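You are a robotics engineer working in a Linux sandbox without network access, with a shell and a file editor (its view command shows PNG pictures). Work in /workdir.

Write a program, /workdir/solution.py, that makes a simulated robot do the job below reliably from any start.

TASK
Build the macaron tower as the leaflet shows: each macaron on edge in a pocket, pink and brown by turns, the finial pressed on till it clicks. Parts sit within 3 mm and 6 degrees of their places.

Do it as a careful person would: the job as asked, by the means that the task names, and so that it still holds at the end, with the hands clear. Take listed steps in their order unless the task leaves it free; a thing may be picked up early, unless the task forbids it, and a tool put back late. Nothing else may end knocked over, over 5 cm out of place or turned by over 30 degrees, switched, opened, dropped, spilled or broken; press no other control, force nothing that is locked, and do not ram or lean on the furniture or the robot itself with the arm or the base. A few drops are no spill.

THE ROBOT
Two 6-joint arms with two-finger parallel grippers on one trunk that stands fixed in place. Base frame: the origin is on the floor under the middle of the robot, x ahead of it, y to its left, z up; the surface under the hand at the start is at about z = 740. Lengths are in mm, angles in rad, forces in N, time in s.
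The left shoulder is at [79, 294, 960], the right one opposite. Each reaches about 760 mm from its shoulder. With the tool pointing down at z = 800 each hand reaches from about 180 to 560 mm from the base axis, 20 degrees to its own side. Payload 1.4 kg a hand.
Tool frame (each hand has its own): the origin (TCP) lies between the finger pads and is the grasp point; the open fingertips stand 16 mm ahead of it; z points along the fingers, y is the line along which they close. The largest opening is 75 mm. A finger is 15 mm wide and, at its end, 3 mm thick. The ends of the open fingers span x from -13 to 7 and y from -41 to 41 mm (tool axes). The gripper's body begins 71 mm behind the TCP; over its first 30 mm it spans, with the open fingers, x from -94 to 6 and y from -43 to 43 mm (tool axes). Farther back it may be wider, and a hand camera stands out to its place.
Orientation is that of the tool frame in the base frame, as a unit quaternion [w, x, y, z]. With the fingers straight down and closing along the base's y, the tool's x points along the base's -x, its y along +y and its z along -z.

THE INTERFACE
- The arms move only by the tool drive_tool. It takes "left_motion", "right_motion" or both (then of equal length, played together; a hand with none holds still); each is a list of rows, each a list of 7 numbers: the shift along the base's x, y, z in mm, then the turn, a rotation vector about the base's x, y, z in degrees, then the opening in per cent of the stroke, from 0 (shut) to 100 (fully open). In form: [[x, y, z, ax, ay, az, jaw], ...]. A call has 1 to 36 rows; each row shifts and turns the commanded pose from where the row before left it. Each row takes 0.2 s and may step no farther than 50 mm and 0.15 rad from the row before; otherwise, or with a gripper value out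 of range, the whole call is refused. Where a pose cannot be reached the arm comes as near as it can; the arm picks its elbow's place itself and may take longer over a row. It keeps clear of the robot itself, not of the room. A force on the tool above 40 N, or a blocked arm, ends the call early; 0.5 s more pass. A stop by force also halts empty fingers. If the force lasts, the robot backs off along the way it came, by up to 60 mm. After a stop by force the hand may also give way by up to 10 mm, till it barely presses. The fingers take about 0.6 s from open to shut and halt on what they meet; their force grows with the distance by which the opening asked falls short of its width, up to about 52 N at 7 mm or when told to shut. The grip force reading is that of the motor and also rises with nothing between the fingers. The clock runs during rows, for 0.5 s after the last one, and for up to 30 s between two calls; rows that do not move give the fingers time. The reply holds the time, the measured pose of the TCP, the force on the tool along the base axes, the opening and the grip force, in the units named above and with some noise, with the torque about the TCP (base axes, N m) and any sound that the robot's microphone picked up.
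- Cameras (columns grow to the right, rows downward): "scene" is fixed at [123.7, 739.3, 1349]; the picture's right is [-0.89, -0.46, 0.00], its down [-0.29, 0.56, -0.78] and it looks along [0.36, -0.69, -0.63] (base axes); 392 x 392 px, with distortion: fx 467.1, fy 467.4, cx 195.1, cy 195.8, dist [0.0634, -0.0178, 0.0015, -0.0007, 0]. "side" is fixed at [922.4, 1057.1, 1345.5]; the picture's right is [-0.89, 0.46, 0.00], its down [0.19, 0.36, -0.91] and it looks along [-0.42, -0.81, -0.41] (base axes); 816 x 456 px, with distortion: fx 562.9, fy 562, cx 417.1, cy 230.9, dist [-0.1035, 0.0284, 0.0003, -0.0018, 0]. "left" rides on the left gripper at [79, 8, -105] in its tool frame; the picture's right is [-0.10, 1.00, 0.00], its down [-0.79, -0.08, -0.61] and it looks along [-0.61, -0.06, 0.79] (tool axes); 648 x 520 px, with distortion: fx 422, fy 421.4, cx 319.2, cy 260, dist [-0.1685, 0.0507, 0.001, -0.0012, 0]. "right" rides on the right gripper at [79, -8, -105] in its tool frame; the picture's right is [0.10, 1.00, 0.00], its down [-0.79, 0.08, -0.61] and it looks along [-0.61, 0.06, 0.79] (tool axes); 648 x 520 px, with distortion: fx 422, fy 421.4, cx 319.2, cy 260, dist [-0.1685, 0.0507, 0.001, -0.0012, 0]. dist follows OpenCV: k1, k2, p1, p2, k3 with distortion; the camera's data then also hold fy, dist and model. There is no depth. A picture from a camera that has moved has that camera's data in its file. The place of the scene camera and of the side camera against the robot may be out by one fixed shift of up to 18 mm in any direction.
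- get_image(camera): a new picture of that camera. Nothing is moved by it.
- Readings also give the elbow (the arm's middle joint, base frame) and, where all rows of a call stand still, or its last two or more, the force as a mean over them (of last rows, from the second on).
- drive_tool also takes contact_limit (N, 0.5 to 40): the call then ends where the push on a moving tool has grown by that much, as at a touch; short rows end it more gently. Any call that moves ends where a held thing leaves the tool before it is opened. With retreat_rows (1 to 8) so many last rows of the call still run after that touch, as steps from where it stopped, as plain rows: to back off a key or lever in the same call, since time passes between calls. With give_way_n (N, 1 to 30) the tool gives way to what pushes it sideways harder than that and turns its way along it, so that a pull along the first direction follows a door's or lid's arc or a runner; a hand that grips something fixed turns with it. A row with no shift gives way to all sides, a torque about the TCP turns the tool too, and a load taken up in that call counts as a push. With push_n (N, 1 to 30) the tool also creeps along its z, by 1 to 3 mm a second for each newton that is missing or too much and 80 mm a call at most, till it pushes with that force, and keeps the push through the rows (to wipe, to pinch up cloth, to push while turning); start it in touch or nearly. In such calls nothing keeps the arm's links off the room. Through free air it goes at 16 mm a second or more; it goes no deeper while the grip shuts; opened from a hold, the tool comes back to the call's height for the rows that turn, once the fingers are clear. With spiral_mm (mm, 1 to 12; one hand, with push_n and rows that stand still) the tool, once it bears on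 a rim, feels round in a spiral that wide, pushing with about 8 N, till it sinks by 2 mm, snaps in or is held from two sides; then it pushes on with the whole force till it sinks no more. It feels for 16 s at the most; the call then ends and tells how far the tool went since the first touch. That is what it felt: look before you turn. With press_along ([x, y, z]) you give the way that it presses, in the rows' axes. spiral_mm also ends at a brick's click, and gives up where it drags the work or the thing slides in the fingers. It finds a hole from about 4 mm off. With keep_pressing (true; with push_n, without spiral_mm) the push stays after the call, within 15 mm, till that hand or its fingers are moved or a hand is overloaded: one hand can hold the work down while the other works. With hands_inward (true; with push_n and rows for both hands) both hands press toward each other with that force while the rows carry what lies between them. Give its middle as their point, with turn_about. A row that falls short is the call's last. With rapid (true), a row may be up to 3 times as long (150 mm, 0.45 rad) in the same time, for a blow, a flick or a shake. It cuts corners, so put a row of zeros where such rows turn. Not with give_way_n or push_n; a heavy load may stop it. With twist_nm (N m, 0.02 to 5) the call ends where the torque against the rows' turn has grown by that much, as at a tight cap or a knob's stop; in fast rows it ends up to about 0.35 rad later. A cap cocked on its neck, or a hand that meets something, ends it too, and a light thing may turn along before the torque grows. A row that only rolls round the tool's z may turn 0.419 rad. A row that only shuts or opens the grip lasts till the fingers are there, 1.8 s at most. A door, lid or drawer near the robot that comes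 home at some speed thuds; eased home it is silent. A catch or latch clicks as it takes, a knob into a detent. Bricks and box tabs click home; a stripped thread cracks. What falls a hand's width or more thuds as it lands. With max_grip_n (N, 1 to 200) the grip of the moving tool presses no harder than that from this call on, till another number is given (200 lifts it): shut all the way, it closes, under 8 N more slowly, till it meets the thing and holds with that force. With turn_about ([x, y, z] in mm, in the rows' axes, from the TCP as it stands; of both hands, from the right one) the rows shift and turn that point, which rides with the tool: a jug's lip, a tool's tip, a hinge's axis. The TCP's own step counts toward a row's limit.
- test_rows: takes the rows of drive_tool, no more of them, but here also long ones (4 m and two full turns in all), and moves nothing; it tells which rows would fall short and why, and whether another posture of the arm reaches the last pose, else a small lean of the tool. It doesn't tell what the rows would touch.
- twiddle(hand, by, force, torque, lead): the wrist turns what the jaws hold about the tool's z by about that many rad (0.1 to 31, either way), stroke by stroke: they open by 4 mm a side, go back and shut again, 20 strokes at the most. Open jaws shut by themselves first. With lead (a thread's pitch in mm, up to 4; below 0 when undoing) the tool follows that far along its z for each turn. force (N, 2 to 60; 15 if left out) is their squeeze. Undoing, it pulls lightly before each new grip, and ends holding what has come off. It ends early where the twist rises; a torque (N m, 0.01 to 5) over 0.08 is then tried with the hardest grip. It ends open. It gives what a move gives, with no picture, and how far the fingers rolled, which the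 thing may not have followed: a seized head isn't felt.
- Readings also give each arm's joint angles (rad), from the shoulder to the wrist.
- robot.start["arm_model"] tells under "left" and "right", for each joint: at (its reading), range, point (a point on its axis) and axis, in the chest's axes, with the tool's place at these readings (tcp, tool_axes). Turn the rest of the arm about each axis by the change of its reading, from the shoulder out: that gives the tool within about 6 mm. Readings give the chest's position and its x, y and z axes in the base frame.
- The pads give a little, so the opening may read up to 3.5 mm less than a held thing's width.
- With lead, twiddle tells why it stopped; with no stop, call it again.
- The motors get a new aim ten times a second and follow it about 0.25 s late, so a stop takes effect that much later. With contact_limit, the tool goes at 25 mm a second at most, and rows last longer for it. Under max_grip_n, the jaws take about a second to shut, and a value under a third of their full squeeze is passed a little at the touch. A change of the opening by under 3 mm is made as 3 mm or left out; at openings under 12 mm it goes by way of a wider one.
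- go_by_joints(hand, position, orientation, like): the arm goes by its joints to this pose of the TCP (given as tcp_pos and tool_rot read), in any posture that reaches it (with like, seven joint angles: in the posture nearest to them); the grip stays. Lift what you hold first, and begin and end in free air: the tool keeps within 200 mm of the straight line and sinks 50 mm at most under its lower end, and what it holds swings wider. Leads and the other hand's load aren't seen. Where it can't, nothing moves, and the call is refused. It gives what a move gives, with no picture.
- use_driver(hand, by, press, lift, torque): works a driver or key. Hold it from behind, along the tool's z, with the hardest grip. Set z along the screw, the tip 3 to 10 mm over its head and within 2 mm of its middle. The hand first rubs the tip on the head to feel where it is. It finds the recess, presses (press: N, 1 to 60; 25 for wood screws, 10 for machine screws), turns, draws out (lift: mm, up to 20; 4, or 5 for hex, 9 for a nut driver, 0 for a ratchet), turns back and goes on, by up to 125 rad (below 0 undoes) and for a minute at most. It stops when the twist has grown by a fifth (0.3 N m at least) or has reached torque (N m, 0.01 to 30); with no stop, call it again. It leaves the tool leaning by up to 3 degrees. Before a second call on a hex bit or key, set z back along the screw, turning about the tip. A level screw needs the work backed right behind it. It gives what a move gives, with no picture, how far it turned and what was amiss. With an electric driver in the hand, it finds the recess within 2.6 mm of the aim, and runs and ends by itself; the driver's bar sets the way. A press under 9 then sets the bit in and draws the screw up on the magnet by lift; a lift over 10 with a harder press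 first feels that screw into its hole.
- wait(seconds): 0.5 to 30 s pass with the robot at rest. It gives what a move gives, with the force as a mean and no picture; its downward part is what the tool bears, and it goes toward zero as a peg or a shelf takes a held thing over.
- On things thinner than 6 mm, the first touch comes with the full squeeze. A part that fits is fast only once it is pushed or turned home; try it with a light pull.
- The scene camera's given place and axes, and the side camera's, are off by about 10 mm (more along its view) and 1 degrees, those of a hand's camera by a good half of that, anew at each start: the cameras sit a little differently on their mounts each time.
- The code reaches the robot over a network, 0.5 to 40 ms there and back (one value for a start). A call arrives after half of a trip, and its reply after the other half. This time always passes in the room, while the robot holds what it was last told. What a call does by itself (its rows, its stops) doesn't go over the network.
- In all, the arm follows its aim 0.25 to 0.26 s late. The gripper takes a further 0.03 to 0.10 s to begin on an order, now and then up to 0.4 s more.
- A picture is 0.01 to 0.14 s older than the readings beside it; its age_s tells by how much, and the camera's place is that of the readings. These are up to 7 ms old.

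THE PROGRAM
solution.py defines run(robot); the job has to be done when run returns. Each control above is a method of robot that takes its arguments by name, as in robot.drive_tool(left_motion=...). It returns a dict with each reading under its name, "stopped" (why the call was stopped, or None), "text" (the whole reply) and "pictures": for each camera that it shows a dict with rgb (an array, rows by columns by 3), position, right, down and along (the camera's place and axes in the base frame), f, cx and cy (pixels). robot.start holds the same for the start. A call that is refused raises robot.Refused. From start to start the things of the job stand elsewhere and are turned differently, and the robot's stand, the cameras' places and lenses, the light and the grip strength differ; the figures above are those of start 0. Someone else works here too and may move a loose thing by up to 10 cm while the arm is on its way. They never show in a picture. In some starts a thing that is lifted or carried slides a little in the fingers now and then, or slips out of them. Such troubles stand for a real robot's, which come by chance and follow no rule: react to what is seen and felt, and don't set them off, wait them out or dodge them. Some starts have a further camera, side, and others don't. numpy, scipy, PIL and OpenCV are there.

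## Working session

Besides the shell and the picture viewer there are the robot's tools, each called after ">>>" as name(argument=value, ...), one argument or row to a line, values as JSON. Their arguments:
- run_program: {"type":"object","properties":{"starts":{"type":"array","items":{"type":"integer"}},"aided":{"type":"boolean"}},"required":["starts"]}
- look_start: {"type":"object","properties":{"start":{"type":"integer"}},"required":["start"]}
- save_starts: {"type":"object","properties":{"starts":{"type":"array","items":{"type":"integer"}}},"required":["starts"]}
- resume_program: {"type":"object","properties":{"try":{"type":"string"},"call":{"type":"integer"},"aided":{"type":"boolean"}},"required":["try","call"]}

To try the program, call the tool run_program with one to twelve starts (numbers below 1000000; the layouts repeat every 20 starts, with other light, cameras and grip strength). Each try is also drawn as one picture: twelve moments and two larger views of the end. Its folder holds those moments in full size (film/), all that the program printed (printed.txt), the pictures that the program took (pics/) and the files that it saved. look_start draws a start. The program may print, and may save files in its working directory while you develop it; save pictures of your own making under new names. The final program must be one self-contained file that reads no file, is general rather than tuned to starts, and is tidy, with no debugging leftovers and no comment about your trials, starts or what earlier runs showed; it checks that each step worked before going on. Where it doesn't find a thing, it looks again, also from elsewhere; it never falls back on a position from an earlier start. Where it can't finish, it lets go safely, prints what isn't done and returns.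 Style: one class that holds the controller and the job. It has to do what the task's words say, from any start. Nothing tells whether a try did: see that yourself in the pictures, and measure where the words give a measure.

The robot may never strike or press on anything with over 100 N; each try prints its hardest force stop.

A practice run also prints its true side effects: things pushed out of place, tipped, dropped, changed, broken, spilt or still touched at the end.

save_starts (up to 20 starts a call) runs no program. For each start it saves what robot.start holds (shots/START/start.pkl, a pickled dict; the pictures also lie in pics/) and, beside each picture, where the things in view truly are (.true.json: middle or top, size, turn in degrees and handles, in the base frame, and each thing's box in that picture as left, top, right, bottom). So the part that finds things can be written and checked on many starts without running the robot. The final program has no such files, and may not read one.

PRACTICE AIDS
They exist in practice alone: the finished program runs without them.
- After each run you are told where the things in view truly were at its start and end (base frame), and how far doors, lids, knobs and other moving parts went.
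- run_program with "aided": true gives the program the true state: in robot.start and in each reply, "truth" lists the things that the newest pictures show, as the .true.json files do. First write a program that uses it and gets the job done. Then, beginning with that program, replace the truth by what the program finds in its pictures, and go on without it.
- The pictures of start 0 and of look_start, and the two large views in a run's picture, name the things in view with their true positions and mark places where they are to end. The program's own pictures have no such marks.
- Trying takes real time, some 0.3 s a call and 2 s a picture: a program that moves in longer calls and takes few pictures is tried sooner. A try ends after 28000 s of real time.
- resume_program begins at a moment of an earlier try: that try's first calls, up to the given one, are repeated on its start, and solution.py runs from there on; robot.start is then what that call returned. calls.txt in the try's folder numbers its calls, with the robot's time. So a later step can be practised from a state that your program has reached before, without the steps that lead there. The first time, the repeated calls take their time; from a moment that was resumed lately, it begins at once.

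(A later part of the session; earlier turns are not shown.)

```bash
cd /workdir && cat src/40_see.py src/45_outline.py
```

```text
    # ---------------------------------------------------------------- pictures

    def look(self, arm):
        """A new picture from the hand's camera; its pose also gives the most exact joint angles."""
        picture = self.robot.get_image(camera=arm.name)["pictures"][arm.name]
        arm.q = self.solve(arm, self.camera_pose(picture) @ inv(arm.mount))
        return self.make_view(arm, picture)

    @staticmethod
    def optics(picture):
        return dict(focal=np.array([picture["f"], picture.get("fy", picture["f"])]), shape=picture["rgb"].shape[:2],
                    centre=np.array([picture["cx"], picture["cy"]]), lens=np.array(picture.get("dist", np.zeros(5)), float))

    def make_view(self, arm, picture):
        rgb = blur(picture["rgb"].astype(np.float32), 0.7)
        coarse = np.log(rgb[::4, ::4].reshape(-1, 3) + 4)
        cast = coarse - coarse.mean(1, keepdims=True)
        plain = (np.abs(cast).max(1) < 0.16) & (coarse.mean(1) > np.percentile(coarse.mean(1), 40)) & (coarse.max(1) < 5.5)
        red, green, blue = np.moveaxis(rgb * np.exp(-np.median(cast[plain], axis=0)).astype(np.float32), 2, 0)
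        grey = (red + green + blue) / 3
        return SimpleNamespace(**vars(self.foresee(arm, self.hand_at(arm), arm.width)), q=arm.q.copy(), masks={}, shades={},
                               grey=grey, light=np.log(grey + 8),
                               tint=np.dstack([(red - green) * 0.7071, (red + green - 2 * blue) * 0.4082]))

    def foresee(self, arm, hand, width):
        """Where the camera is at this pose of the hand, and which of its pixels the gripper leaves free."""
        view = record(arm=arm, width=width, pose=arm.eye, **arm.optics)
        hidden = np.zeros(view.shape, np.uint8)
        hidden[int(0.8 * len(hidden)):] = 1
        for finger in np.split(self.project(view, self.finger_points(width, np.linspace(16, -46, 14))), 2):
            pixels = finger.reshape(14, -1, 2).round().astype(np.int32)
            for slab in zip(pixels, pixels[1:]):
                cv2.fillConvexPoly(hidden, cv2.convexHull(np.vstack(slab)), 1)
        view.free = (1 - cv2.dilate(hidden, np.ones((9, 9), np.uint8))).astype(np.float32)
        view.free[:4] = view.free[:, :4] = view.free[:, -4:] = 0
        view.pose = hand @ arm.eye
        return view

    def renew(self, view):
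        """The same picture, placed by the latest calibration."""
        vars(view).update(vars(self.foresee(view.arm, self.hand_at(view.arm, view.q), view.width)), masks={})
        return view

    @staticmethod
    def from_hand(view):
        """The same picture, with the hand's frame in place of the room's."""
        return SimpleNamespace(**{**vars(view), "pose": view.arm.eye})

    @staticmethod
    def project(view, points):
        seen = (points - view.pose[:3, 3]) @ view.pose[:3, :3]
        flat = np.clip(seen[..., :2] / np.maximum(seen[..., 2:], 1), -3, 3)
        k1, k2, p1, p2, k3 = view.lens
        x, y, r = flat[..., 0], flat[..., 1], (flat ** 2).sum(-1)
        radial = 1 + r * (k1 + r * (k2 + r * k3))
        bent = [x * radial + 2 * p1 * x * y + p2 * (r + 2 * x * x), y * radial + p1 * (r + 2 * y * y) + 2 * p2 * x * y]
        return np.stack(bent, -1) * view.focal + view.centre

    @staticmethod
    def point_at(view, pixel, height):
        """Where the ray through a pixel is at this height."""
        matrix = np.c_[np.diag(view.focal), view.centre].tolist() + [[0, 0, 1]]
        flat = cv2.undistortPoints(np.array([[pixel]], float), np.array(matrix), view.lens).ravel()
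        ray = view.pose[:3, :3] @ np.r_[flat, 1]
        return view.pose[:3, 3] + ray * (height - view.pose[2, 3]) / min(ray[2], -0.05)

    def shade(self, view, colour):
        """How much of this colour each pixel has, from 0 for greys and other hues to about 1."""
        if colour not in view.shades:
            hue = self.HUES[colour]
            along, across = (view.tint @ np.float32([np.cos(a), np.sin(a)]) for a in (hue, hue + np.pi / 2))
            strength = np.maximum(along - 1.5 * np.maximum(np.abs(blur(across, 1)) - 0.15 * along, 0), 0)
            view.shades[colour] = strength / (np.maximum(cv2.dilate(strength, np.ones((7, 7))), 0.25 * blur(view.grey, 3)) + 1)
        return view.shades[colour]

    def mask(self, view, colour):
        """The pixels of this colour."""
        if colour not in view.masks:
            a, b = np.moveaxis(blur(view.tint, 0.8), 2, 0)
            strong = np.hypot(a, b) > 0.17 * (view.grey + 8) + 1.5
            view.masks[colour] = strong & (np.abs(wrap(np.arctan2(b, a) - self.HUES[colour])) < 14 * DEG) & (view.free > 0)
        return view.masks[colour]

    def blobs(self, view, colour, height, known=(), piece=1e9):
        """Pixel, place at this height and seen area in square mm of each patch of this colour beside the known things.

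        A patch that is larger than piece is cut into several.
        """
        scale = view.focal[0] / max(view.pose[2, 3] - height, 100)
        brush = cv2.getStructuringElement(cv2.MORPH_ELLIPSE, (2 * int(2.5 * scale) + 1,) * 2)
        whole = cv2.morphologyEx(self.mask(view, colour).astype(np.uint8), cv2.MORPH_CLOSE, brush)
        for thing in known:
            hull = cv2.convexHull(self.project(view, apply(thing.pose, self.skin(thing) * 1.12)).astype(np.int32))
            cv2.fillConvexPoly(whole, hull, 0)
        _, labels, stats, pixels = cv2.connectedComponentsWithStats(whole)
        for label, (count, pixel) in enumerate(zip(stats[:, cv2.CC_STAT_AREA], pixels)):
            far = norm(self.point_at(view, pixel, height) - view.pose[:3, 3]) if label and count >= 20 else self.SIGHT
            area, middles = count * (far / view.focal[0]) ** 2, [pixel] * int(far < self.SIGHT)
            if middles and piece < area < 5 * piece:
                points = np.float32(np.argwhere(labels == label)[:, ::-1])
                middles = cv2.kmeans(points, int(area / piece) + 1, None, (cv2.TERM_CRITERIA_MAX_ITER, 20, 0), 3, cv2.KMEANS_PP_CENTERS)[2]
            yield from ((middle, self.point_at(view, middle, height), area / len(middles)) for middle in middles)

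    # ---------------------------------------------------------------- fitting shapes to pictures

    def snap(self, view, image, edges, reach, strong, ridge=0.0):
        """Finds each edge in the image within reach pixels: a rise toward its bright side, or a bright ridge."""
        points, along, bright = edges
        pixels = self.project(view, points)
        normals = unit(self.project(view, points + 0.2 * along) - pixels) @ [[0, 1], [-1, 0]]
        spread = ((self.project(view, points + 0.2 * bright) - pixels) * normals).sum(1) / 0.2
        normals *= np.sign(spread)[:, None]
        half = np.maximum(np.abs(spread) * ridge, 2)[:, None] if ridge else 0.9
        steps = np.arange(-np.ceil(2 * reach) - 1, np.ceil(2 * reach) + 2) / 2
        sideways = normals @ [[0, 1.5], [-1.5, 0]]
        low, middle, high = (sum(sample(image, (pixels + side * sideways)[:, None] + (steps + out * half)[..., None]
                                        * normals[:, None]) for side in (-1, 0, 1)) / 3 for out in (-1, 0, 1))
        if image.ndim == 3:
            contrast = unit(high[:, -3:].sum(1) - low[:, :3].sum(1))[:, None]
            low, high = (low * contrast).sum(2), (high * contrast).sum(2)
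        rise = middle - np.maximum(low, high) + (2 * middle - low - high) / 4 if ridge else high - low
        before, here, after = rise[:, :-2], rise[:, 1:-1], rise[:, 2:]
        merit = np.where((here > before) & (here >= after), np.minimum(here, 3 * strong), 0)
        merit *= 1 - 0.6 * (steps[1:-1] / steps[-1]) ** 2
        best = np.arange(len(points)), merit.argmax(1)
        bend = np.minimum(before[best] - 2 * here[best] + after[best], -1e-9)
        offsets = steps[1:-1][best[1]] + np.clip((before[best] - after[best]) / bend / 4, -0.5, 0.5)
        weights = np.where(merit[best] > strong / 5, np.minimum(here[best] / strong, 1), 0)
        return record(view=view, points=points, pixels=pixels + offsets[:, None] * normals, normals=normals,
                               weights=weights)

    def adjust(self, pose, matches, expected, doubt, tolerance):
        """Moves the pose so that its edges meet the matches; gives it with its support and its information."""
        own = [apply(inv(pose), match.points) for match in matches]
        weights = np.concatenate([match.weights for match in matches])

        def misses(at):
            return np.concatenate([((self.project(match.view, apply(at, points)) - match.pixels) * match.normals).sum(1)
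                                   for match, points in zip(matches, own)])

        miss = misses(pose)
        slopes = np.stack([(misses(moved(pose, step)) - miss) * 1e4 for step in np.eye(6) * 1e-4], 1)
        for _ in range(3):
            trust = weights / (tolerance * (1 + (miss / tolerance) ** 2)) ** 2
            information = slopes.T @ (slopes * trust[:, None])
            pull = gap(pose, expected) / doubt ** 2 - slopes.T @ (trust * miss)
            pose = moved(pose, np.linalg.solve(information + np.diag(doubt ** -2.0), pull))
            miss = misses(pose)
        return pose, (weights * (np.abs(miss) < max(tolerance, 1.2))).sum(), information

    def pocket_edges(self, tier, lines):
        """Points, directions and bright sides of lines on top of the pockets' walls: (inset, side) each."""
        half = np.array(self.POCKET)
        edges = []
        for (inset, side), sign, (across, along, count) in itertools.product(lines, (-1, 1), ((X, Y, 7), (Y, X, 4))):
            for at in np.linspace(-1, 1, count) * (half @ along[:2] - 3.5):
                place = tier.ring * X + self.WALL_TOP * Z + sign * (half @ across[:2] + inset) * across + at * along
                edges.append((place, along, sign * side * across))
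        return np.concatenate([apply(turn, edges) for turn in spins(tier.pitch)]).transpose(1, 0, 2)

    def make_part(self, colour, pose=None):
        """A macaron of this colour or, if it is gold, the finial with its ball at the upper end."""
        if colour == "gold":
            end = self.FINIAL / 2
            return record(name="finial", colour=colour, pose=pose, grip=15, twins=spins(2 * self.NOTCH), solids=[post(self.KNOB, -end, end)],
                          parts=[post(self.KNOB, -end, self.KNOB - end), ball(self.KNOB, end - self.KNOB)])
        shell = [(19.3, 2.0), (20.3, 2.7), (20.6, 3.6)]
        shell += [(20.6 * np.cos(a) ** 0.75, 5.2 + 6.1 * np.sin(a) ** 0.75) for a in np.linspace(0, 1.45, 8)]
        return record(name=colour + " macaron", colour=colour, pose=pose, grip=3,
                      twins=np.vstack([spins(self.NOTCH), frame(np.pi * X) @ spins(self.NOTCH)]),
                      solids=[post(self.RADIUS, -self.THICK / 2, self.THICK / 2)],
                      parts=[solid(*shell), solid(*[(r, -z) for r, z in reversed(shell)]), post(19.2, -2, 2)])

    def make_tier(self, name):
        tier = record(name=name, pose=None, colour=None, grip=60, **self.TIERS[name])
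        tier.parts = [post(tier.rim, -tier.base, 0), post(self.COLUMN, 0, self.COLUMN_TOP), post(6, 0, self.PEG_TOP)]
        tier.solids = tier.parts + [post(tier.rim, 0, self.WALL_TOP)]
        tier.twins, tier.pitch = spins(tier.notch), 2 * np.pi / tier.pockets
        tier.ridges = self.pocket_edges(tier, [(self.WALL / 2, 1)])
        out = np.array([(np.cos(a), np.sin(a), 0) for a in np.arange(0, 2 * np.pi, 7 / tier.rim)])
        tier.edges = np.hstack([self.pocket_edges(tier, [(0, 1), (self.WALL, -1)]), [out * tier.rim, np.cross(Z, out), -out]])
        return tier

    @staticmethod
    def distance(points, things, bodies="solids"):
        """How far each point is, at the least, from these things; below zero inside them."""
        nearest = np.full(points.shape[:-1], 999.0)
        for thing in things:
            own = apply(inv(thing.pose), points)
            flat = np.stack([np.hypot(own[..., 0], own[..., 1]), own[..., 2]], -1)
            for body in getattr(thing, bodies):
                nearest = np.minimum(nearest, (flat @ body.normals.T - body.offsets).max(-1))
        return nearest

    def in_sight(self, view, points, others, margin=1.5):
        """Which of the points neither the gripper nor one of these things hides."""
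        rays = points[:, None] + unit(view.pose[:3, 3] - points)[:, None] * np.arange(4, 124, 3.5)[:, None]
        free = sample(view.free, self.project(view, points)) > 0.99
        near = [thing for thing in others if self.distance(points[::4], [thing], "parts").min() < 120]
        free[free] = self.distance(rays[free], near, "parts").min(1) > margin
        return free

    def fit_tier(self, tier, view, start, doubt, reach, others=(), riders=()):
        """The tier's pose near start: by its empty pockets' walls and the macarons on it, then by its sharp edges."""
        pose, doubt = start, np.array(doubt, float)
        others = [*others, record(pose=start, parts=tier.parts[1:])]
        scale = view.focal[0] / norm(start[:3, 3] - view.pose[:3, 3])
        empty = self.distance(apply(tier.pose if riders else start, tier.ridges[0]), riders) > 4

        def visible(edges, hiders):
            return edges[:, self.in_sight(view, apply(pose, edges[0]), hiders)] if edges.size else edges

        walls = [(view.light, visible(tier.ridges[:, empty], others), 0.08, 0.9 * self.WALL)]
        for rider in riders:
            edges = self.carried(inv(start), self.outline(view, rider, start @ inv(tier.pose) @ rider.pose))
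            walls.append((self.shade(view, rider.colour), visible(edges[:, ::3], [o for o in others if o is not rider]), 0.1, 0))
        peg = (self.shade(view, "gold"), visible(self.carried(inv(start), self.outline(view, self.PEG, start)), others[:-1]), 0.1, 0)
        share, support, information = 0.0, 0.0, np.zeros((6, 6))
        for far in [far for far in (9, 6, 4, 2.5) if far <= reach] + [1.1, 0.9]:
            others[-1].pose = pose
            groups = walls if far > 2 else [(view.light, visible(tier.edges, others), 0.05, 0)]
            matches = [self.snap(view, image, self.carried(pose, edges), far * scale, strong, ridge)
                       for image, edges, strong, ridge in groups + [peg] if edges.shape[1] > 3]
            if not matches:
                break
            pose, agreeing, information = self.adjust(pose, matches, start, doubt, max(0.3 * far * scale, 0.7))
            if far > (5 if riders else 2):
                support, share = agreeing, agreeing / sum(len(match.points) for match in matches)
        return record(pose=pose, support=support, share=share, view=view, information=information,
                      good=share > (0.52 if riders else 0.62) and support > 22)

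    @staticmethod
    def carried(pose, edges):
        """Edges, given in a body's frame, when the body is at this pose."""
        return np.array([apply(pose, edges[0]), edges[1] @ pose[:3, :3].T, edges[2] @ pose[:3, :3].T])

    def finger_points(self, width, levels):
        """Points on both fingers' cross sections at these levels along the tool."""
        far, thick = (np.interp(-levels, -self.FINGER[:, 0], column) for column in self.FINGER.T[1:])
        return np.array([(x, side * (width / 2 + y), z) for side in (-1, 1) for z, back, deep in zip(levels, far, thick)
                         for x in np.linspace(back, self.FINGER_SIDE, 5) for y in (0, deep)])

    def finger_edges(self, width):
        """The open fingers' outlines as the hand's camera sees them."""
        (tip, far, thin), (knee, back, thick), (root, _, thickest), _ = self.FINGER
        edges = []
        for side in (-1, 1):
            near, inner = self.FINGER_SIDE, side * width / 2
            corners = np.array([(near, inner + side * thickest, root), (near, inner + side * thick, knee),
                                (near, inner + side * thin, tip), (near, inner, tip), (far, inner, tip), (back, inner, knee)])
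            for a, b, count, bright in zip(corners, corners[1:], (8, 10, 2, 4, 10), (side * Y, side * Y, Z, Z, -X)):
                edges += [(a + (b - a) * at, unit(b - a), bright) for at in np.linspace(0, 1, count + 2)[1:-1]]
        return np.array(edges).transpose(1, 0, 2)

    def find_fingers(self, arm, views):
        """Finds where the camera sits against the fingers, from pictures of the open hand."""
        view = self.from_hand(views[0])
        light = np.mean([view.light for view in views], axis=0)
        points, along, bright = edges = self.finger_edges(arm.width)
        normals, soft = self.snap(view, light, edges, 1, 0.1).normals, blur(light, 2)
        shifts = np.mgrid[-18:19:1.5, -18:19:1.5, -24:25:2].reshape(3, -1).T @ arm.eye[:3, :3].T
        pixels = self.project(view, points + shifts[:, None])
        rise = sample(soft, pixels + 2.5 * normals) - sample(soft, pixels - 2.5 * normals)
        pose = shift(shifts[np.clip(rise, -0.3, 0.3).sum(1).argmax()])
        grey = np.mean([view.grey / view.grey.mean() for view in views], axis=0)
        for reach in (6, 4, 3, 2):
            match = self.snap(view, grey, (apply(pose, points), along, bright), reach, 0.08)
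            pose, support, _ = self.adjust(pose, [match], np.eye(4), np.repeat([8, 0.01], 3), reach / 3)
        if support < len(points) / 3:
            raise RuntimeError(f"the {arm.name} camera doesn't show its fingers")
        arm.eye = inv(pose) @ arm.eye

    def outline(self, view, thing, pose):
        """Points, directions and inner sides along the thing's outline, as it would be seen at this pose."""
        hulls, edges = [], []
        spacing = self.SPACING * view.focal[0] / norm(pose[:3, 3] - view.pose[:3, 3])
        for body in thing.parts:
            skin = apply(pose, body.skin)
            pixels = self.project(view, skin).astype(np.float32)
            order = cv2.convexHull(pixels, returnPoints=False).ravel()
            ring = np.r_[order, order[0]]
            lengths = np.r_[0, np.cumsum(norm(np.diff(pixels[ring], axis=0), axis=1))] + 1e-6 * np.arange(len(ring))
            marks = np.linspace(0, lengths[-1], int(min(lengths[-1] / spacing, 150)) + 3, endpoint=False)
            before, points, after = (np.array([np.interp((marks + step) % lengths[-1], lengths, axis) for axis in skin[ring].T]).T
                                     for step in (-1, 0, 1))
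            hulls.append(pixels[order])
            edges.append(np.array([points, unit(after - before), unit(points.mean(0) - points)]))
        for k, edge in enumerate(edges):
            pixels = self.project(view, edge[0]).tolist()
            edges[k] = edge[:, [all(cv2.pointPolygonTest(hull, at, True) < -1.5 for hull in hulls[:k] + hulls[k + 1:]) for at in pixels]]
        return np.hstack(edges)

    def fit_outline(self, thing, view, start, doubt, reach, others=(), by_colour=True):
        """The pose near start at which the thing's outline meets the edge of its colour, and then the sharp edge there."""
        pose, doubt, shade = start, np.array(doubt, float), self.shade(view, thing.colour)
        scale, sharp = view.focal[0] / norm(start[:3, 3] - view.pose[:3, 3]), np.dstack([view.tint, 0.6 * view.grey]) / 35
        support = share = inside = count = 0.0
        for far in [far for far in (9, 6, 4, 2.5) if far <= reach] + [1.2, 0.8]:
            edges = self.outline(view, thing, pose)
            edges = edges[:, self.in_sight(view, edges[0], others)] if edges.size else edges
            if edges.shape[1] < 6:
                break
            match = self.snap(view, shade if far > 2 and by_colour else sharp, edges, far * scale, 0.1)
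            inside = (sample(shade, self.project(view, edges[0] + 5 * edges[2])) > 0.3).mean()
            pose, support, _ = self.adjust(pose, [match], start, doubt, max(0.3 * far * scale, 0.7))
            count, share = len(match.points), support / len(match.points)
        return record(pose=pose, support=support, count=count, share=share, inside=inside, good=share > 0.65 and support > 22 and inside > 0.5)
```

```bash
cd /workdir && cat src/50_find.py
```

```text
    # ---------------------------------------------------------------- finding things

    def watch(self, arm, thing, far=230.0, roll=0.0, lean=-0.1, height=60.0):
        """Takes a picture from about that far off the thing, near this roll and lean; None where the arm can't."""
        self.park(self.other(arm))
        point, others = thing.pose[:3, 3], [other for other in self.things if other is not thing]
        sight, points = arm.eye[:3, :3] @ unit(np.array([0, -0.2, 1])), self.hand_points(arm, arm.width)
        options = itertools.product(np.arange(-0.6, 0.9, 0.1), np.arange(0, 200, 35), np.arange(-1.8, 1.9, 0.3))
        for tip, more, turn in sorted(options, key=lambda o: (o[0] / 0.2) ** 2 + (o[1] / 70) ** 2 + 4 * abs(o[2] - roll)):
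            hand = pointing(point, self.azimuth(arm, point) + turn, lean + tip) @ shift(-arm.eye[:3, 3] - (far + more) * sight)
            q = self.readings_for(arm, hand)
            ray = point + unit(apply(hand, arm.eye[:3, 3]) - point) * np.arange(40, far, 8)[:, None]
            if (self.slack(arm, q) > 0.08 and hand[2, 3] > self.table + height and self.clearance(arm, [q], points)[0] > 25
                    and self.distance(ray, others, "parts").min() > 8):
                path = self.find_path(arm, arm.q, q)
                if path is not None:
                    self.follow(arm, path[1:])
                    return self.look(arm)
        return None

    def hiders(self, thing, view):
        """All else that may hide a thing in this picture."""
        held = view.arm.held and record(pose=view.pose @ inv(view.arm.eye) @ view.arm.grasp, parts=view.arm.held.parts)
        return [other for other in self.things + [held] if other and other is not thing and other not in self.room]

    def riders(self, tier):
        """The macarons that stand on a tier."""
        return [part for part in self.tower if part.colour in tier.colours]

    def refit(self, thing, view, doubt=(8, 8, 6, 0.02, 0.02, 0.1)):
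        """Brings a thing's pose up to date from a picture, if it is about where it was; tells how well it fits, or 0."""
        others, fits = self.hiders(thing, view), []
        for aside in (0 * X, X, -X, Y, -Y):
            if thing.colour:
                fits.append(self.fit_outline(thing, view, shift(8 * aside) @ thing.pose, doubt, 9, others))
            else:
                fits.append(self.fit_tier(thing, view, thing.pose @ frame(self.ROCK * aside), doubt, 9, others, self.riders(thing)))
            if fits[-1].good and (fits[-1].share > 0.9 or not thing.colour and thing not in self.tower[1:]):
                break
        fit = max(fits, key=lambda fit: (fit.good, fit.support * fit.share))
        self.log("refit", thing.name, int(fit.support), fit.share, gap(thing.pose, fit.pose) * np.repeat([1, 1 / DEG], 3))
        if fit.good:
            self.set_pose(thing, fit.pose)
        return fit.good * fit.share

    def set_pose(self, thing, pose):
        """Notes a thing's new pose; the tower moves as one."""
        change = pose @ inv(thing.pose)
        for member in self.tower if thing in self.tower else [thing]:
            member.pose = change @ member.pose

    def confirm(self, thing, view):
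        """Brings a thing's pose up to date from a picture; that it has left its place is an error."""
        if view and self.refit(thing, view) > (0.78 if thing.colour else 0):
            return
        before = thing.pose
        if not view or thing.colour or not self.respot(thing, view):
            self.lose(thing)
        if thing in self.missing or norm(gap(before, thing.pose) * np.repeat([1, 80], 3)) > 18:
            raise RuntimeError(f"the {thing.name} isn't where it was")

    def lose(self, thing):
        """Notes that a thing has to be looked for."""
        self.missing.append(thing)
        if thing.colour:
            self.parts = [part for part in self.parts if part is not thing]
            self.tower = [member for member in self.tower if member is not thing]

    def refit_held(self, arm, view):
        """Finds how the thing sits in the hand, where it may have slid; false if the picture doesn't tell."""
        held, view, doubt = arm.held, self.from_hand(view), (6, 0.7, 6, 0.03, 0.1, 0.06)
        for slid in (0 * Z, None, 10 * Z, 10 * X, -10 * X):
            if not held.colour:
                fit = self.fit_tier(held, view, shift(5 * Z if slid is None else slid) @ arm.grasp, doubt, 9)
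            elif slid is None:
                fit = self.fit_outline(held, view, arm.grasp, doubt, 4, by_colour=False)
            else:
                fit = self.fit_outline(held, view, shift(slid) @ arm.grasp, doubt, 9)
            self.log("held", arm.held.name, int(fit.support), fit.share, gap(arm.grasp, fit.pose) * np.repeat([1, 1 / DEG], 3), arm.width)
            if fit.good:
                arm.grasp = fit.pose
                return True
        return False

    def spot_tiers(self, view, tiers, rough=False):
        """Fits these tiers around the gold pegs in a picture; rough allows for an arm that isn't calibrated."""
        ridges = blur(np.clip(view.light - blur(view.light, 4), -0.1, 0.1), 1.2) * view.free
        doubt = (25, 25, 25, 0.08, 0.08, 0.2) if rough else (8, 8, 5, 0.02, 0.02, 0.2)
        middle = (self.COLUMN_TOP + self.PEG_TOP) / 2
        heights = [(tier.pose[2, 3] if tier in self.tower else self.table + tier.base) + middle for tier in tiers]
        for pixel, _, area in self.blobs(view, "gold", np.mean(heights)):
            if not 50 < area < 400:
                continue
            fits = []
            for tier, height in zip(tiers, heights):
                tries = self.random.normal(size=(1500 if rough else 500, 4)) * [0.4 * doubt[2], *[0.6 * doubt[3]] * 2, 9]
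                peg = self.point_at(view, pixel, height)
                ray = unit(peg - view.pose[:3, 3])
                poses = np.array([frame((a, b, 0), peg + ray * far) @ frame(yaw * Z, -middle * Z) for far, a, b, yaw in tries])
                walls = tier.ridges[0, ::2] @ poses[:, :3, :3].transpose(0, 2, 1) + poses[:, None, :3, 3]
                scores = sample(ridges, self.project(view, walls)).sum(1)
                fits += [(tier, self.fit_tier(tier, view, poses[best], doubt, 6)) for best in np.argsort(-scores)[:3]]
            tier, best = max(fits, key=lambda pair: pair[1].support * pair[1].share ** 2)
            self.log("spot", tier.name, int(best.support), best.share, best.pose[:3, 3]) if not rough else 0
            if best.share > (0.4 if self.riders(tier) else 0.75) and best.support > 30:
                yield tier, best

    def respot(self, tier, view):
        """Looks for a tier all over a picture; the macarons on the tower tell which of its pockets is which."""
        def likeness(pose):
            self.set_pose(tier, pose)
            shares = [self.filled(part, view) for part in self.tower if part.colour and tier in self.tower]
            return sum(share - 0.5 for share in shares if share is not None) - norm(gap(before, pose)[3:])

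        before = tier.pose
        for _, fit in self.spot_tiers(view, [tier]):
            self.set_pose(tier, max(fit.pose @ spins(tier.pitch), key=likeness))
            if self.refit(tier, view):
                return True
            self.set_pose(tier, before)
        return False

    def fit_patch(self, colour, view, pixel, tilts):
        """Fits of a part to a patch of its colour, from these tilts, on the table or on a tier; the best first."""
        part, fits = self.make_part(colour), []
        levels = [self.table + 1] + [tier.pose[2, 3] + 4 for tier in self.tiers
                                     if norm((self.point_at(view, pixel, tier.pose[2, 3] + 20) - tier.pose[:3, 3])[:2]) < tier.rim]
        hiders = self.hiders(None, view) if self.tower else ()
        for level, tilt in itertools.product(levels, tilts):
            around = 180 if tilt == 90 and colour != "gold" else 360
            for yaw in np.arange(0, around, 30 / np.sin(tilt * DEG)) if tilt else [0]:
                turn = frame(yaw * DEG * Z) @ frame(tilt * DEG * Y)
                start = shift(self.point_at(view, pixel, level + 4 * (0 < tilt < 90) - self.heights(part, turn).min())) @ turn
                fits.append(self.fit_outline(part, view, start, (8, 8, 3, 0.1, 0.1, 0.3), 6, hiders))
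        return sorted(fits, key=lambda fit: -fit.support * fit.share)

    @staticmethod
    def skin(thing):
        """Points on a thing's surface, in its own frame."""
        return np.vstack([body.skin for body in thing.parts])

    def heights(self, thing, pose):
        return apply(pose, self.skin(thing))[:, 2]

    def filled(self, part, view):
        """How much of the part has its colour in a picture; None if the picture doesn't show its place."""
        points = apply(part.pose, np.mgrid[-7:8:7, -7:8:7, -9:10:6].reshape(3, -1).T)
        seen = self.in_sight(view, points, [o for o in self.hiders(part, view) if o not in self.parts or o in self.tower], 3)
        if seen.mean() < 0.5 or norm(points[0] - view.pose[:3, 3]) > self.SIGHT:
            return None
        return sample(self.mask(view, part.colour) * np.float32(1), self.project(view, points[seen])).mean()

    def spot_parts(self, views):
        """The macarons and the finial, upright or on their sides, that these pictures agree on; the surest first."""
        patches = [(norm(place - view.pose[:3, 3]), view, pixel, place, colour) for view in views for colour in self.COUNTS
                   for pixel, place, area in self.blobs(view, colour, self.table + 18) if 400 < area < 2100]
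        tried, found = [], []
        for _, view, pixel, place, colour in sorted(patches, key=lambda patch: patch[0]):
            merits = [part.merit for part in tried if part.colour == colour and norm((part.pose[:3, 3] - place)[:2]) < 25]
            if len(merits) < 4 and max(merits, default=0) < 80:
                fit = self.fit_patch(colour, view, pixel, (0, 90))[0]
                tried.append(self.make_part(colour, fit.pose))
                real = fit.good and not self.printed(fit.pose[:3, 3], view) and (self.filled(tried[-1], view) or 0) > 0.45
                tried[-1].merit = real * fit.support * fit.share ** 2
        for part in sorted(tried, key=lambda part: -part.merit):
            shares = [share for share in (self.filled(part, view) for view in views) if share is not None]
            if part.merit > 50 and all(norm(gap(other.pose, part.pose)[:3]) > 28 for other in found) and np.median(shares) > 0.35:
                found.append(part)
        return found

    def printed(self, place, view):
        """Whether what is seen toward this place is only a picture on the leaflet."""
        return self.distance(np.linspace(place, view.pose[:3, 3], 60)[2:], [self.leaflet]).min() < -3

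    def weigh(self, colour, pose, views, tilt_doubts):
        """A part, fitted round and round to each of the pictures, with how well they agree on it."""
        part = self.make_part(colour, pose)
        for doubt in tilt_doubts:
            fits = []
            for view in views:
                fits.append(self.fit_outline(part, view, part.pose, np.repeat([3, doubt], 3), 6, self.hiders(part, view)))
                part.pose = fits[-1].pose if fits[-1].share > 0.45 else part.pose
        supports, counts = np.array([(fit.support * (fit.inside > 0.5), fit.count) for fit in fits]).T
        part.merit = supports.sum() / (counts.sum() + 25) * (np.sort(supports)[-2:].min() > 20)
        return part

    def restock(self, views):
        """Replaces what is known of the loose parts by what these pictures of one place agree on, the surest first."""
        def apart(part):
            return all(norm(gap(other.pose, part.pose)[:3]) > 20 for other in self.parts)

        shown = [part for part in self.parts if part not in self.tower
                 and sum(self.filled(part, view) is not None for view in views) > 1]
        self.parts = [part for part in self.parts if part not in shown]
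        rivals = [self.weigh(part.colour, part.pose, views, (0.02,)) for part in shown]
        for least in (0.75, 0.7, 0.5):
            for part in sorted(rivals, key=lambda part: -part.merit):
                self.log("rival", least, part.colour, part.pose[:3, 3], np.arccos(abs(part.pose[2, 2])) / DEG, part.merit) if apart(part) and least < 0.75 and part.merit > 0.45 else 0
                self.parts += [part] * bool(part.merit > least and apart(part))
            if least > 0.5:
                rivals = [self.weigh(part.colour, part.pose, views, (0.05, 0.02)) for part in filter(apart, rivals) if part.merit > 0.3]
                for colour, view, pixel, place in self.strays(views):
                    if not any(part.merit > 0.7 and norm(part.pose[:2, 3] - place[:2]) < 15 for part in rivals):
                        fits = self.fit_patch(colour, view, pixel, (0, 35, 62, 90))[:4]
                        rivals += [self.weigh(colour, fit.pose, views, (0.2, 0.1, 0.01)) for fit in fits if fit.share > 0.4]

    def strays(self, views):
        """Colour, picture, pixel and place of each patch that may be a part which isn't known."""
        for view, colour in itertools.product(views, self.COUNTS):
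            for pixel, place, area in self.blobs(view, colour, self.table + 18, self.parts, piece=1500):
                if 300 < area < 2500 and cv2.pointPolygonTest(self.area, place[:2], True) > -150 and not self.printed(place, view):
                    yield colour, view, pixel, place

    def study(self, place):
        """Takes stock of the parts around a place, from slanting pictures of three sides; gives the pictures."""
        spot, near, views = fixture("spot", place), self.nearest_arm(place), []
        for arm, roll in itertools.product((near, self.other(near)), (1.4, 0, -1.4)):
            views += filter(None, [len(views) < 3 and self.watch(arm, spot, 240, roll, 0.25, height=90)])
        if len(views) > 1:
            if self.tower and self.distance(place, self.tower) < 80:
                self.refit(self.top, views[-1])
            self.restock(views)
        self.log("STUDIED", place, [(p.colour[0], p.pose[:3, 3].round().tolist(), int(np.arccos(abs(p.pose[2, 2])) / DEG)) for p in self.parts if p not in self.tower and abs(p.pose[2, 2]) > 0.1], self.wanted())
        return views

    def lookouts(self, thing):
        """Pictures of the place where a thing was, from several sides, and then of the whole table."""
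        near = self.nearest_arm(thing.pose[:3, 3])
        for arm, roll in ((near, 0), (near, 1.3), (self.other(near), 0), (near, -1.3)):
            yield from filter(None, [self.watch(arm, thing, 290, roll, height=100)])
        yield from itertools.chain(self.sweep(near), self.sweep(self.other(near)), self.comb())

    def search(self, thing):
        """Looks for a tier, or for all the parts that the job needs; tells whether it found them."""
        if not thing.colour:
            return any(self.respot(thing, view) for view in self.lookouts(thing))
        lookouts, clues, studied = self.lookouts(thing), [thing.pose[:3, 3]], []
        while clues or self.wanted():
            views = self.study(clues[0]) if clues else list(itertools.islice(lookouts, 1))
            studied += clues[:1]
            if not clues and not views or len(studied) > 8:
                break
            clues = [part.pose[:3, 3] for part in self.parts if part.colour != "gold" and abs(part.pose[2, 2]) > 0.2]
            clues += [place for colour, _, _, place in self.strays(views) if colour in self.wanted()]
            clues = [place for place in clues if all(norm((place - other)[:2]) > 55 for other in studied)]
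        return not self.wanted()

    def wanted(self):
        """The colours of which too few parts are known."""
        return [colour for colour, count in self.COUNTS.items() if len(self.of_colour(colour)) < count]

    def of_colour(self, colour):
        return [part for part in self.parts if part.colour == colour]
```

```bash
cd /workdir && cat src/60_calib.py src/70_plan.py
```

```text
    # ---------------------------------------------------------------- calibration

    def note_sighting(self, tier, fit):
        """Keeps a tier's pose as the camera saw it, to calibrate the arm by."""
        spread = inv(fit.information + np.eye(6) * 1e-3) + np.diag(np.repeat([1.0, 0.005], 3) ** 2)
        self.sightings.append(record(tier=tier, arm=fit.view.arm, q=fit.view.q, pose=inv(fit.view.pose) @ fit.pose,
                                              weights=np.linalg.cholesky(inv(spread)).T))

    def calibrate(self):
        """Finds the arms' errors and the tiers' places that explain all sightings of the tiers on the table."""
        tiers = list({id(sighting.tier): sighting.tier for sighting in self.sightings}.values())
        usual = np.r_[np.zeros(6), 0.002, 0.002, 0.01, 0.01, np.zeros(6)]
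        doubt = np.r_[0.025, 0.04, 0.05, 0.07, 0.04, 0.05, 0.003, 0.003, 0.012, 0.015, [2] * 3, [0.008] * 3]

        def unpack(values):
            table, places = 740 + values[32], values[33:].reshape(-1, 3)
            poses = {id(tier): frame(yaw * Z, (x, y, table + tier.base)) for tier, (x, y, yaw) in zip(tiers, places)}
            return dict(left=values[:16], right=values[16:32]), table, poses

        def misses(values, softness):
            errors, _, poses = unpack(values)
            rows = [(values[:32] - np.tile(usual, 2)) / np.tile(doubt, 2), values[32:33] / 1.5]
            for arm in self.arms:
                for hand in (self.above(arm, -0.3, 230, 230), self.above(arm, -0.3, 400, 30)):
                    rows.append(gap(hand, self.hand_at(arm, self.solve(arm, hand), errors[arm.name]))[:3] / 4)
            for seen in self.sightings:
                pose = self.hand_at(seen.arm, seen.q, errors[seen.arm.name]) @ seen.arm.eye @ seen.pose
                miss = seen.weights @ gap(spun_like(pose, poses[id(seen.tier)], seen.tier.pitch), poses[id(seen.tier)])
                rows.append(miss / (1 + miss @ miss / 60) ** softness)
            return np.concatenate(rows)

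        values = np.r_[self.left.errors, self.right.errors, self.table - 740,
                       np.ravel([(*tier.pose[:2, 3], heading(tier.pose[:, 0])) for tier in tiers])]
        for softness in (0.25, 0.5):
            values = least_squares(misses, values, x_scale="jac", max_nfev=15, ftol=1e-3, args=(softness,)).x
        errors, self.table, poses = unpack(values)
        for arm in self.arms:
            arm.errors = errors[arm.name]
        for tier in tiers:
            tier.pose = poses[id(tier)]

    def sweep(self, arm):
        """Pictures from above that cover the table on this arm's side; the hand keeps within the robot's width."""
        self.park(self.other(arm))
        points = self.hand_points(arm, arm.width)
        for yaw, reach, lean, roll in ((-0.1, 175, -0.05, 0), (-0.15, 270, 0, 1.3), (-0.1, 380, 0.1, 0.55),
                                       (-0.6, 370, 0.15, 0), (-0.75, 220, -0.12, 0), (-0.2, 230, 0, -1.7)):
            hand = self.above(arm, yaw, reach, 240, lean, roll)
            if self.clearance(arm, [self.readings_for(arm, hand)], points)[0] > 25:
                self.travel(arm, hand, jaw=0)
                yield self.look(arm)

    def comb(self):
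        """Closer pictures of the table around the large tier."""
        for aside, ahead in itertools.product((-330, -110, 110, 330), (190, -30)):
            spot = np.r_[self.tiers[0].pose[:2, 3] + (ahead, aside), self.table]
            yield from filter(None, [self.watch(self.nearest_arm(spot), fixture("spot", spot), 300, height=110)])

    def find_tiers(self):
        """Finds the tiers and the room's bounds, and roughly calibrates the arms; gives the pictures it took."""
        views, self.sightings = [], []
        for pictures in (itertools.chain(self.sweep(self.left), self.sweep(self.right)), self.comb()):
            for view in pictures:
                views.append(view)
                for tier, fit in self.spot_tiers(view, self.tiers, rough=True):
                    tier.pose = fit.pose
                    self.note_sighting(tier, fit)
            if self.tiers[0].pose is None:
                break
            self.calibrate()
            self.fence(views)
            if all(tier.pose is not None for tier in self.tiers):
                return views
        raise RuntimeError("not all tiers were found")

    def survey(self):
        """Finds all things, and calibrates both arms on the tiers."""
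        closer, self.parts, self.trays = [], [], []
        views = self.find_tiers()
        for arm in reversed(self.arms):
            self.park(self.other(arm))
            self.drive(arm, [np.zeros(6)], jaw=self.STROKE)
            large, own = self.tiers[0], min(self.tiers[1:], key=lambda tier: norm(tier.pose[:3, 3] - arm.base))
            close = []
            for tier, roll, lean in ((own, 0, -0.3), (own, 1.2, 0.2), (large, 1.2, 0), (large, -1.2, 0.2), (own, -1.2, 0)):
                view = self.watch(arm, tier, 220, roll, lean, height=90)
                if not view:
                    continue
                close.append(view)
                if len(close) == 1:
                    self.find_fingers(arm, close + [self.make_view(arm, self.robot.start["pictures"][arm.name])])
                for _, fit in self.spot_tiers(self.renew(close[-1]), [tier], rough=True):
                    self.log(arm.name, tier.name, int(fit.support), fit.share, gap(tier.pose, fit.pose))
                    if norm(gap(tier.pose, fit.pose)[:2]) > 130:
                        continue
                    if norm(gap(tier.pose, fit.pose)[:2]) > 20:
                        former, tier.pose = copy(tier), fit.pose
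                        for seen in self.sightings:
                            seen.tier = former if seen.tier is tier else seen.tier
                    self.note_sighting(tier, fit)
            self.find_fingers(arm, close)
            closer += close
        self.calibrate()
        foot, wall = self.fence(views)
        found = self.spot_parts(views + [self.renew(view) for view in closer])
        for colour, count in self.COUNTS.items():
            self.parts += [part for part in found if part.colour == colour][:count]
        for part in self.parts:
            if part.colour != "gold":
                self.trays.append(fixture("tray", np.r_[part.pose[:2, 3], self.table], post(26, 0, 13), post(48, 0, 4)))
                self.trays[-1].parts = ()
                self.trays[-1].slot = self.trays[-1].pose @ lying((self.TRAY_FLOOR + self.RADIUS) * Z, heading(part.pose[:, 2]))
        covered = [apply(tier.pose @ turn, (tier.rim - 25) * X)[:2] for tier in self.tiers[1:] for turn in spins(0.5)]
        covered += [apply(foot, end * self.LEAFLET / 2 * Y)[:2] for end in (-1, 1)]
        covered += [(thing.pose[0, 3], wall[1, 3] + 110) for thing in self.trays + self.tiers]
        covered += [(min(x for x, _ in covered), thing.pose[1, 3]) for thing in self.trays]
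        self.area = cv2.convexHull(np.float32(covered + [thing.pose[:2, 3] for thing in self.tiers + self.parts]))
        self.log("FOUND", len(self.parts), [t.pose[:3, 3] for t in self.tiers + self.of_colour("gold")], self.table)
        self.tower = self.tiers[:1]
        for colour in self.wanted():
            self.lose(self.make_part(colour, (self.of_colour(colour) or self.tiers)[-1].pose))
        return True

    def find_foot(self, views, origin, depth):
        """The middle of the nearest edge on the table, as long as the leaflet's, that is brighter on its far side.

        It is looked for up to this depth along the origin's x axis; the pose found has its x axis across the edge.
        """
        grid = apply(origin, np.mgrid[:depth:2, -450:451:6, :1][..., 0].transpose(1, 2, 0))
        rises, counts, lines = 0, 0.3, []
        for view in views:
            light, free = (sample(image, self.project(view, grid)) for image in (view.light, view.free))
            seen = free[5:] * free[:-5]
            rises, counts = rises + seen * np.clip(light[5:] - light[:-5] - 0.04, -0.1, 0.1), counts + seen
        rows, columns = np.indices(rises.shape)
        for slope in np.arange(-0.24, 0.25, 0.015):
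            along = sample(rises / counts, np.dstack([columns, rows + 3 * slope * (columns - 75)]))
            scores = cv2.blur(along, (self.LEAFLET // 6, 1), borderType=cv2.BORDER_CONSTANT)
            lines += [(scores[row, column], 2 * row + 5 + slope * (6 * column - 450), 6 * column - 450, slope)
                      for row, column in enumerate(scores.argmax(1))]
        best = max(lines)[0]
        nearest = min(far for score, far, _, _ in lines if score >= min(best, 0.6 * best))
        score, far, aside, slope = max(line for line in lines if line[1] < nearest + 30)
        self.log("FOOT", apply(origin, (far, aside, 0)), slope, score, best)
        return origin @ frame(-np.arctan(slope) * Z, (far, aside, 0))

    def fence(self, views):
        """Finds the wall on the right, which may have a sill, and the leaflet behind the large tier; gives their feet."""
        views, middle = [self.renew(view) for view in views], shift(*self.tiers[0].pose[:2, 3], self.table)
        foot = self.find_foot(views, middle @ shift(90 * X), 340)
        side = self.find_foot(views, middle @ frame(-np.pi / 2 * Z, -430 * Y), 350)
        self.leaflet = fixture("leaflet", 0, post(310, -self.LEAFLET / 2 - 12, self.LEAFLET / 2 + 12))
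        self.leaflet.pose = foot @ lying(305 * X, np.pi / 2)
        self.room = [self.leaflet, barrier("wall", side[:3, 3] + 25 * Y, Y, [(0, 0), (0, 900)], [(60, 290), (60, 380)]),
                     barrier("back", foot[:3, 3] + 110 * X, -X, [(0, 0), (-220, 400)])]
        return foot, side
    # ---------------------------------------------------------------- planning grasps

    def grasps(self, thing, firm):
        """The ways to hold a thing: how much each is disliked, its pose in the hand, its width and the room around it."""
        leans = np.arange(-24, 24) * self.NOTCH
        if thing in self.tiers:
            return [record(dislike=0, pose=frame(a * Y, (-3, 0, 2)) @ frame(spin * Z, -38 * Z), width=2 * self.COLUMN, play=9)
                    for a in leans[np.cos(leans) < -0.6] for spin in np.arange(0, thing.notch - 0.01, self.NOTCH)]
        if thing.colour == "gold":
            return self.finial_grasps(leans, firm)
        faces = record(dislike=0, pose=frame(np.pi / 2 * X, (-1, 0, 10)), width=self.THICK, play=5)
        return [faces] + [record(dislike=dislike, pose=frame(a * Y, (-1, 0, depth)), width=2 * self.RADIUS, play=4)
                          for a in leans[:24] - 3 * DEG for dislike, depth in ((2, 7), (3, 10), (5, 13))]

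    def finial_grasps(self, leans, firm):
        """Firm grasps are on the sleeve. Others pinch the ball, or span from it to the sleeve's lower rim."""
        stem, across = self.FINIAL - self.KNOB, 2 * self.KNOB
        ball_at, skew, span = shift(0, 0, self.FINIAL / 2 - stem), np.arctan2(stem, self.KNOB), np.hypot(stem, self.KNOB) + self.KNOB
        kinds = [(0, shift(0, 0, 8), across), (0.8, shift(0, 0, 11), across)]
        if not firm:
            kinds += [(0.5, ball_at, across)] + [(2, frame(0.35 * side * X) @ ball_at, across) for side in (-1, 1)]
            kinds += [(3, frame(-side * skew * X, side * (span - across) / 2 * Y) @ ball_at, span) for side in (-1, 1)]
        return [record(dislike=dislike + shallow, pose=frame(a * Y, place) @ pose, width=width, play=7)
                for a in leans for shallow, place in ((0, (-2, 0, 7)), (0.7, (0.5, 0, 9))) for dislike, pose, width in kinds]

    def site(self, thing, pose, push=0):
        """A pose at which a thing is taken or put; it keeps what has been worked out about holding the thing there."""
        return record(thing=thing, pose=pose, push=push, grasps=self.grasps(thing, firm=push > 0), known={}, onward=np.inf)

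    @staticmethod
    def recall(method, site, arm, grasp, *more):
        """What the method gives for this grasp at this site, worked out only once."""
        key = (arm.name, grasp.pose.tobytes(), *more)
        if key not in site.known:
            site.known[key] = method(site, arm, grasp, *more)
        return site.known[key]

    def holds(self, site, arm, grasp):
        """Cost, readings and pose of the hand for each way to have this grasp at the site, best first.

        Under a push of so many N a leaning wrist gives way, most of all sideways.
        """
        steep = np.interp(site.push, (0, self.FEEL, self.PRESS), (1.15, 0.65, 0.45))
        hands = (site.pose if site.thing in self.tiers else levelled(site.pose)) @ site.thing.twins @ inv(grasp.pose)
        options = []
        for hand in hands[(np.abs(hands[:, 2, 1]) < 0.1) & (hands[:, 2, 2] < -np.cos(steep))]:
            lean, glance = np.arccos(-hand[2, 2] - 1e-9), np.arccos(-hand[2, :3] @ arm.eye[:3, 2])
            cost = (2.5 * lean / steep) ** 2 + max(glance / 0.35 - 2, 0) ** 2
            if cost > self.HOPELESS or norm(apply(hand, -230 * Z) - arm.base) > 620:
                continue
            q = self.readings_for(arm, hand)
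            high = self.readings_for(arm, self.raised(hand, self.HOVER)) if self.slack(arm, q) > 0.05 else q
            if self.slack(arm, high) > 0.05:
                strain = [(1.3 - q[2]) / 0.35, abs(q[5]) / 5, (abs(q[5]) - 1.7) / 0.3, (abs(high[3]) - 1.3) / 0.2,
                          (-arm.side * q[0] - 0.8) / 0.3, site.push * abs(q[4] - np.pi / 2) / 1.6]
                cost += (np.maximum(strain, 0) ** 2).sum() + sum(a is arm and norm(q - bad) < 0.25 for a, bad in self.shunned)
                options.append(record(cost=cost, postures=(q, high), hand=hand))
        return sorted(options, key=lambda option: option.cost)

    def free_hold(self, site, arm, grasp, play):
        """The best hold at which the hand, opened by this play, touches nothing; one that sees the thing is better.

        Beside the tower the hand isn't steered by it, and so had better keep well away.
        """
        points, best = self.hand_points(arm, grasp.width + 2 * play), None
        others = [other for other in self.things if other is not site.thing]
        sunk = self.table - self.heights(site.thing, site.pose).min()
        sunk *= sunk > -8
        beside = norm((site.pose - self.tiers[0].pose)[:2, 3]) > self.tiers[0].rim and site.thing not in self.tower
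        for option in map(copy, self.recall(self.holds, site, arm, grasp)):
            if best and best.cost < option.cost:
                break
            room = self.clearance(arm, option.postures, points, [site.thing], sunk)
            if room[0] > 1.5 and room[1] > 6:
                hover = self.raised(option.hand, self.HOVER)
                sight = np.linspace(site.pose[:3, 3], apply(hover, arm.eye[:3, 3]), 30)[4:]
                option.blind = self.distance(sight, others, "parts").min() < 3
                away = self.distance(np.vstack([apply(option.hand, points), apply(hover, points)]), self.tower).min()
                option.cost += 4 * option.blind + max(0, 1 - room[0] / 4) + beside * max(0, (25 - away) / 6) ** 2
                best = option if not best or option.cost < best.cost else best
        return best

    def plan(self, starts, goal, limit=HOPELESS):
        """The best way to take a thing from one of these sites to another in one grasp; None if none is under the limit."""
        ways, best = [], None
        for arm, grasp, start in itertools.product(self.arms, goal.grasps, starts):
            least = grasp.dislike
            for site in (goal, start):
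                holds = least < limit and self.recall(self.holds, site, arm, grasp)
                least += holds[0].cost if holds else limit
            ways.append((least, arm, grasp, start))
        for least, arm, grasp, start in sorted(ways, key=lambda way: way[0]):
            if least >= limit:
                break
            put = self.recall(self.free_hold, goal, arm, grasp, self.EASE)
            take = put and self.recall(self.free_hold, start, arm, grasp, grasp.play)
            if take and grasp.dislike + take.cost + put.cost < limit:
                limit = grasp.dislike + take.cost + put.cost
                best = record(cost=limit, arm=arm, thing=start.thing, grasp=grasp, take=take, put=put, goal=goal.pose)
        return best

    def ends(self, things, goal, push=0):
        """The sites of these things, which are all alike, and the site at the goal for any one of them."""
        thing = things[0] if len(things) == 1 else self.make_part(things[0].colour)
        return [self.site(thing, thing.pose) for thing in things], self.site(thing, goal, push)

    def detour(self, starts, goal, limit):
        """The first way of the chain, by one rest or more, that costs least to the goal; None if none is under the limit."""
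        rests, best = [self.site(goal.thing, pose) for pose in self.rests(goal.thing)], None
        site, goal.onward = goal, 0
        while rests:
            for rest in rests:
                way = self.plan([rest], site, min(rest.onward, limit) - site.onward - self.REGRASP)
                rest.onward = site.onward + self.REGRASP + way.cost if way else rest.onward
            site = min(rests, key=lambda rest: rest.onward)
            if site.onward >= limit:
                break
            rests = [rest for rest in rests if rest is not site]
            way = self.plan(starts, site, limit - site.onward)
            if way:
                best, limit = way, site.onward + way.cost
        return best

    def free_spots(self, thing, room):
        """Places on the table, among the things that were found on it, that have this much room around them."""
        grid = np.mgrid[200:700:10, -500:500:10].reshape(2, -1).T.astype(float)
        spots = np.array([(*spot, self.table + 2) for spot in grid if cv2.pointPolygonTest(self.area, spot, False) > 0])
        others = [other for other in self.things if other is not thing and not (thing in self.tower and other in self.tower)]
        return spots[np.minimum(self.distance(spots, others), self.distance(spots + 20 * Z, others)) > room] - 2 * Z

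    def rests(self, thing):
        """Poses in which the thing can be put down: in empty slots of the trays, and on the table near one arm or both."""
        others = [other for other in self.things if other is not thing]
        slots = [tray.slot for tray in self.trays if "macaron" in thing.name
                 and self.distance(tray.slot[:3, 3], [other for other in others if other.colour]) > 26]
        for arm in self.arms:
            yield from sorted(slots, key=lambda slot: abs(norm((slot[:3, 3] - arm.base)[:2]) - 370))[:3]
        spots, chosen = self.free_spots(thing, thing.solids[0].size + (25 if thing in self.tiers else 10)), []
        reach = np.array([norm(spots[:, :2] - arm.base[:2], axis=1) for arm in self.arms])
        room = np.minimum([cv2.pointPolygonTest(self.area, spot[:2], True) for spot in spots], 70)
        room += 1.5 * np.minimum(self.distance(spots + 20 * Z, others), 90)
        for awkward in (*np.abs(reach - 400), reach.max(0), 3 * reach.max(0)) * 2 if len(spots) else ():
            taken = np.array([norm(spots - spot, axis=1) < 70 for spot in chosen]).any(0)
            chosen.append(spots[(awkward - room + 1e4 * taken).argmin()])
        for spot in chosen:
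            yaws = self.azimuth(self.nearest_arm(spot), spot) + np.arange(6) * np.pi / 3
            if thing in self.tiers:
                yield shift(spot + thing.base * Z)
            elif thing.colour == "gold":
                yield from (shift(spot + self.FINIAL / 2 * Z), *(lying(spot + self.KNOB * Z, yaw) for yaw in yaws))
            else:
                yield from (shift(spot + self.THICK / 2 * Z), *(lying(spot + self.RADIUS * Z, yaws[0] + a) for a in (0, np.pi / 2)))

    def nearest_arm(self, point):
        return self.left if point[1] > 0 else self.right
```

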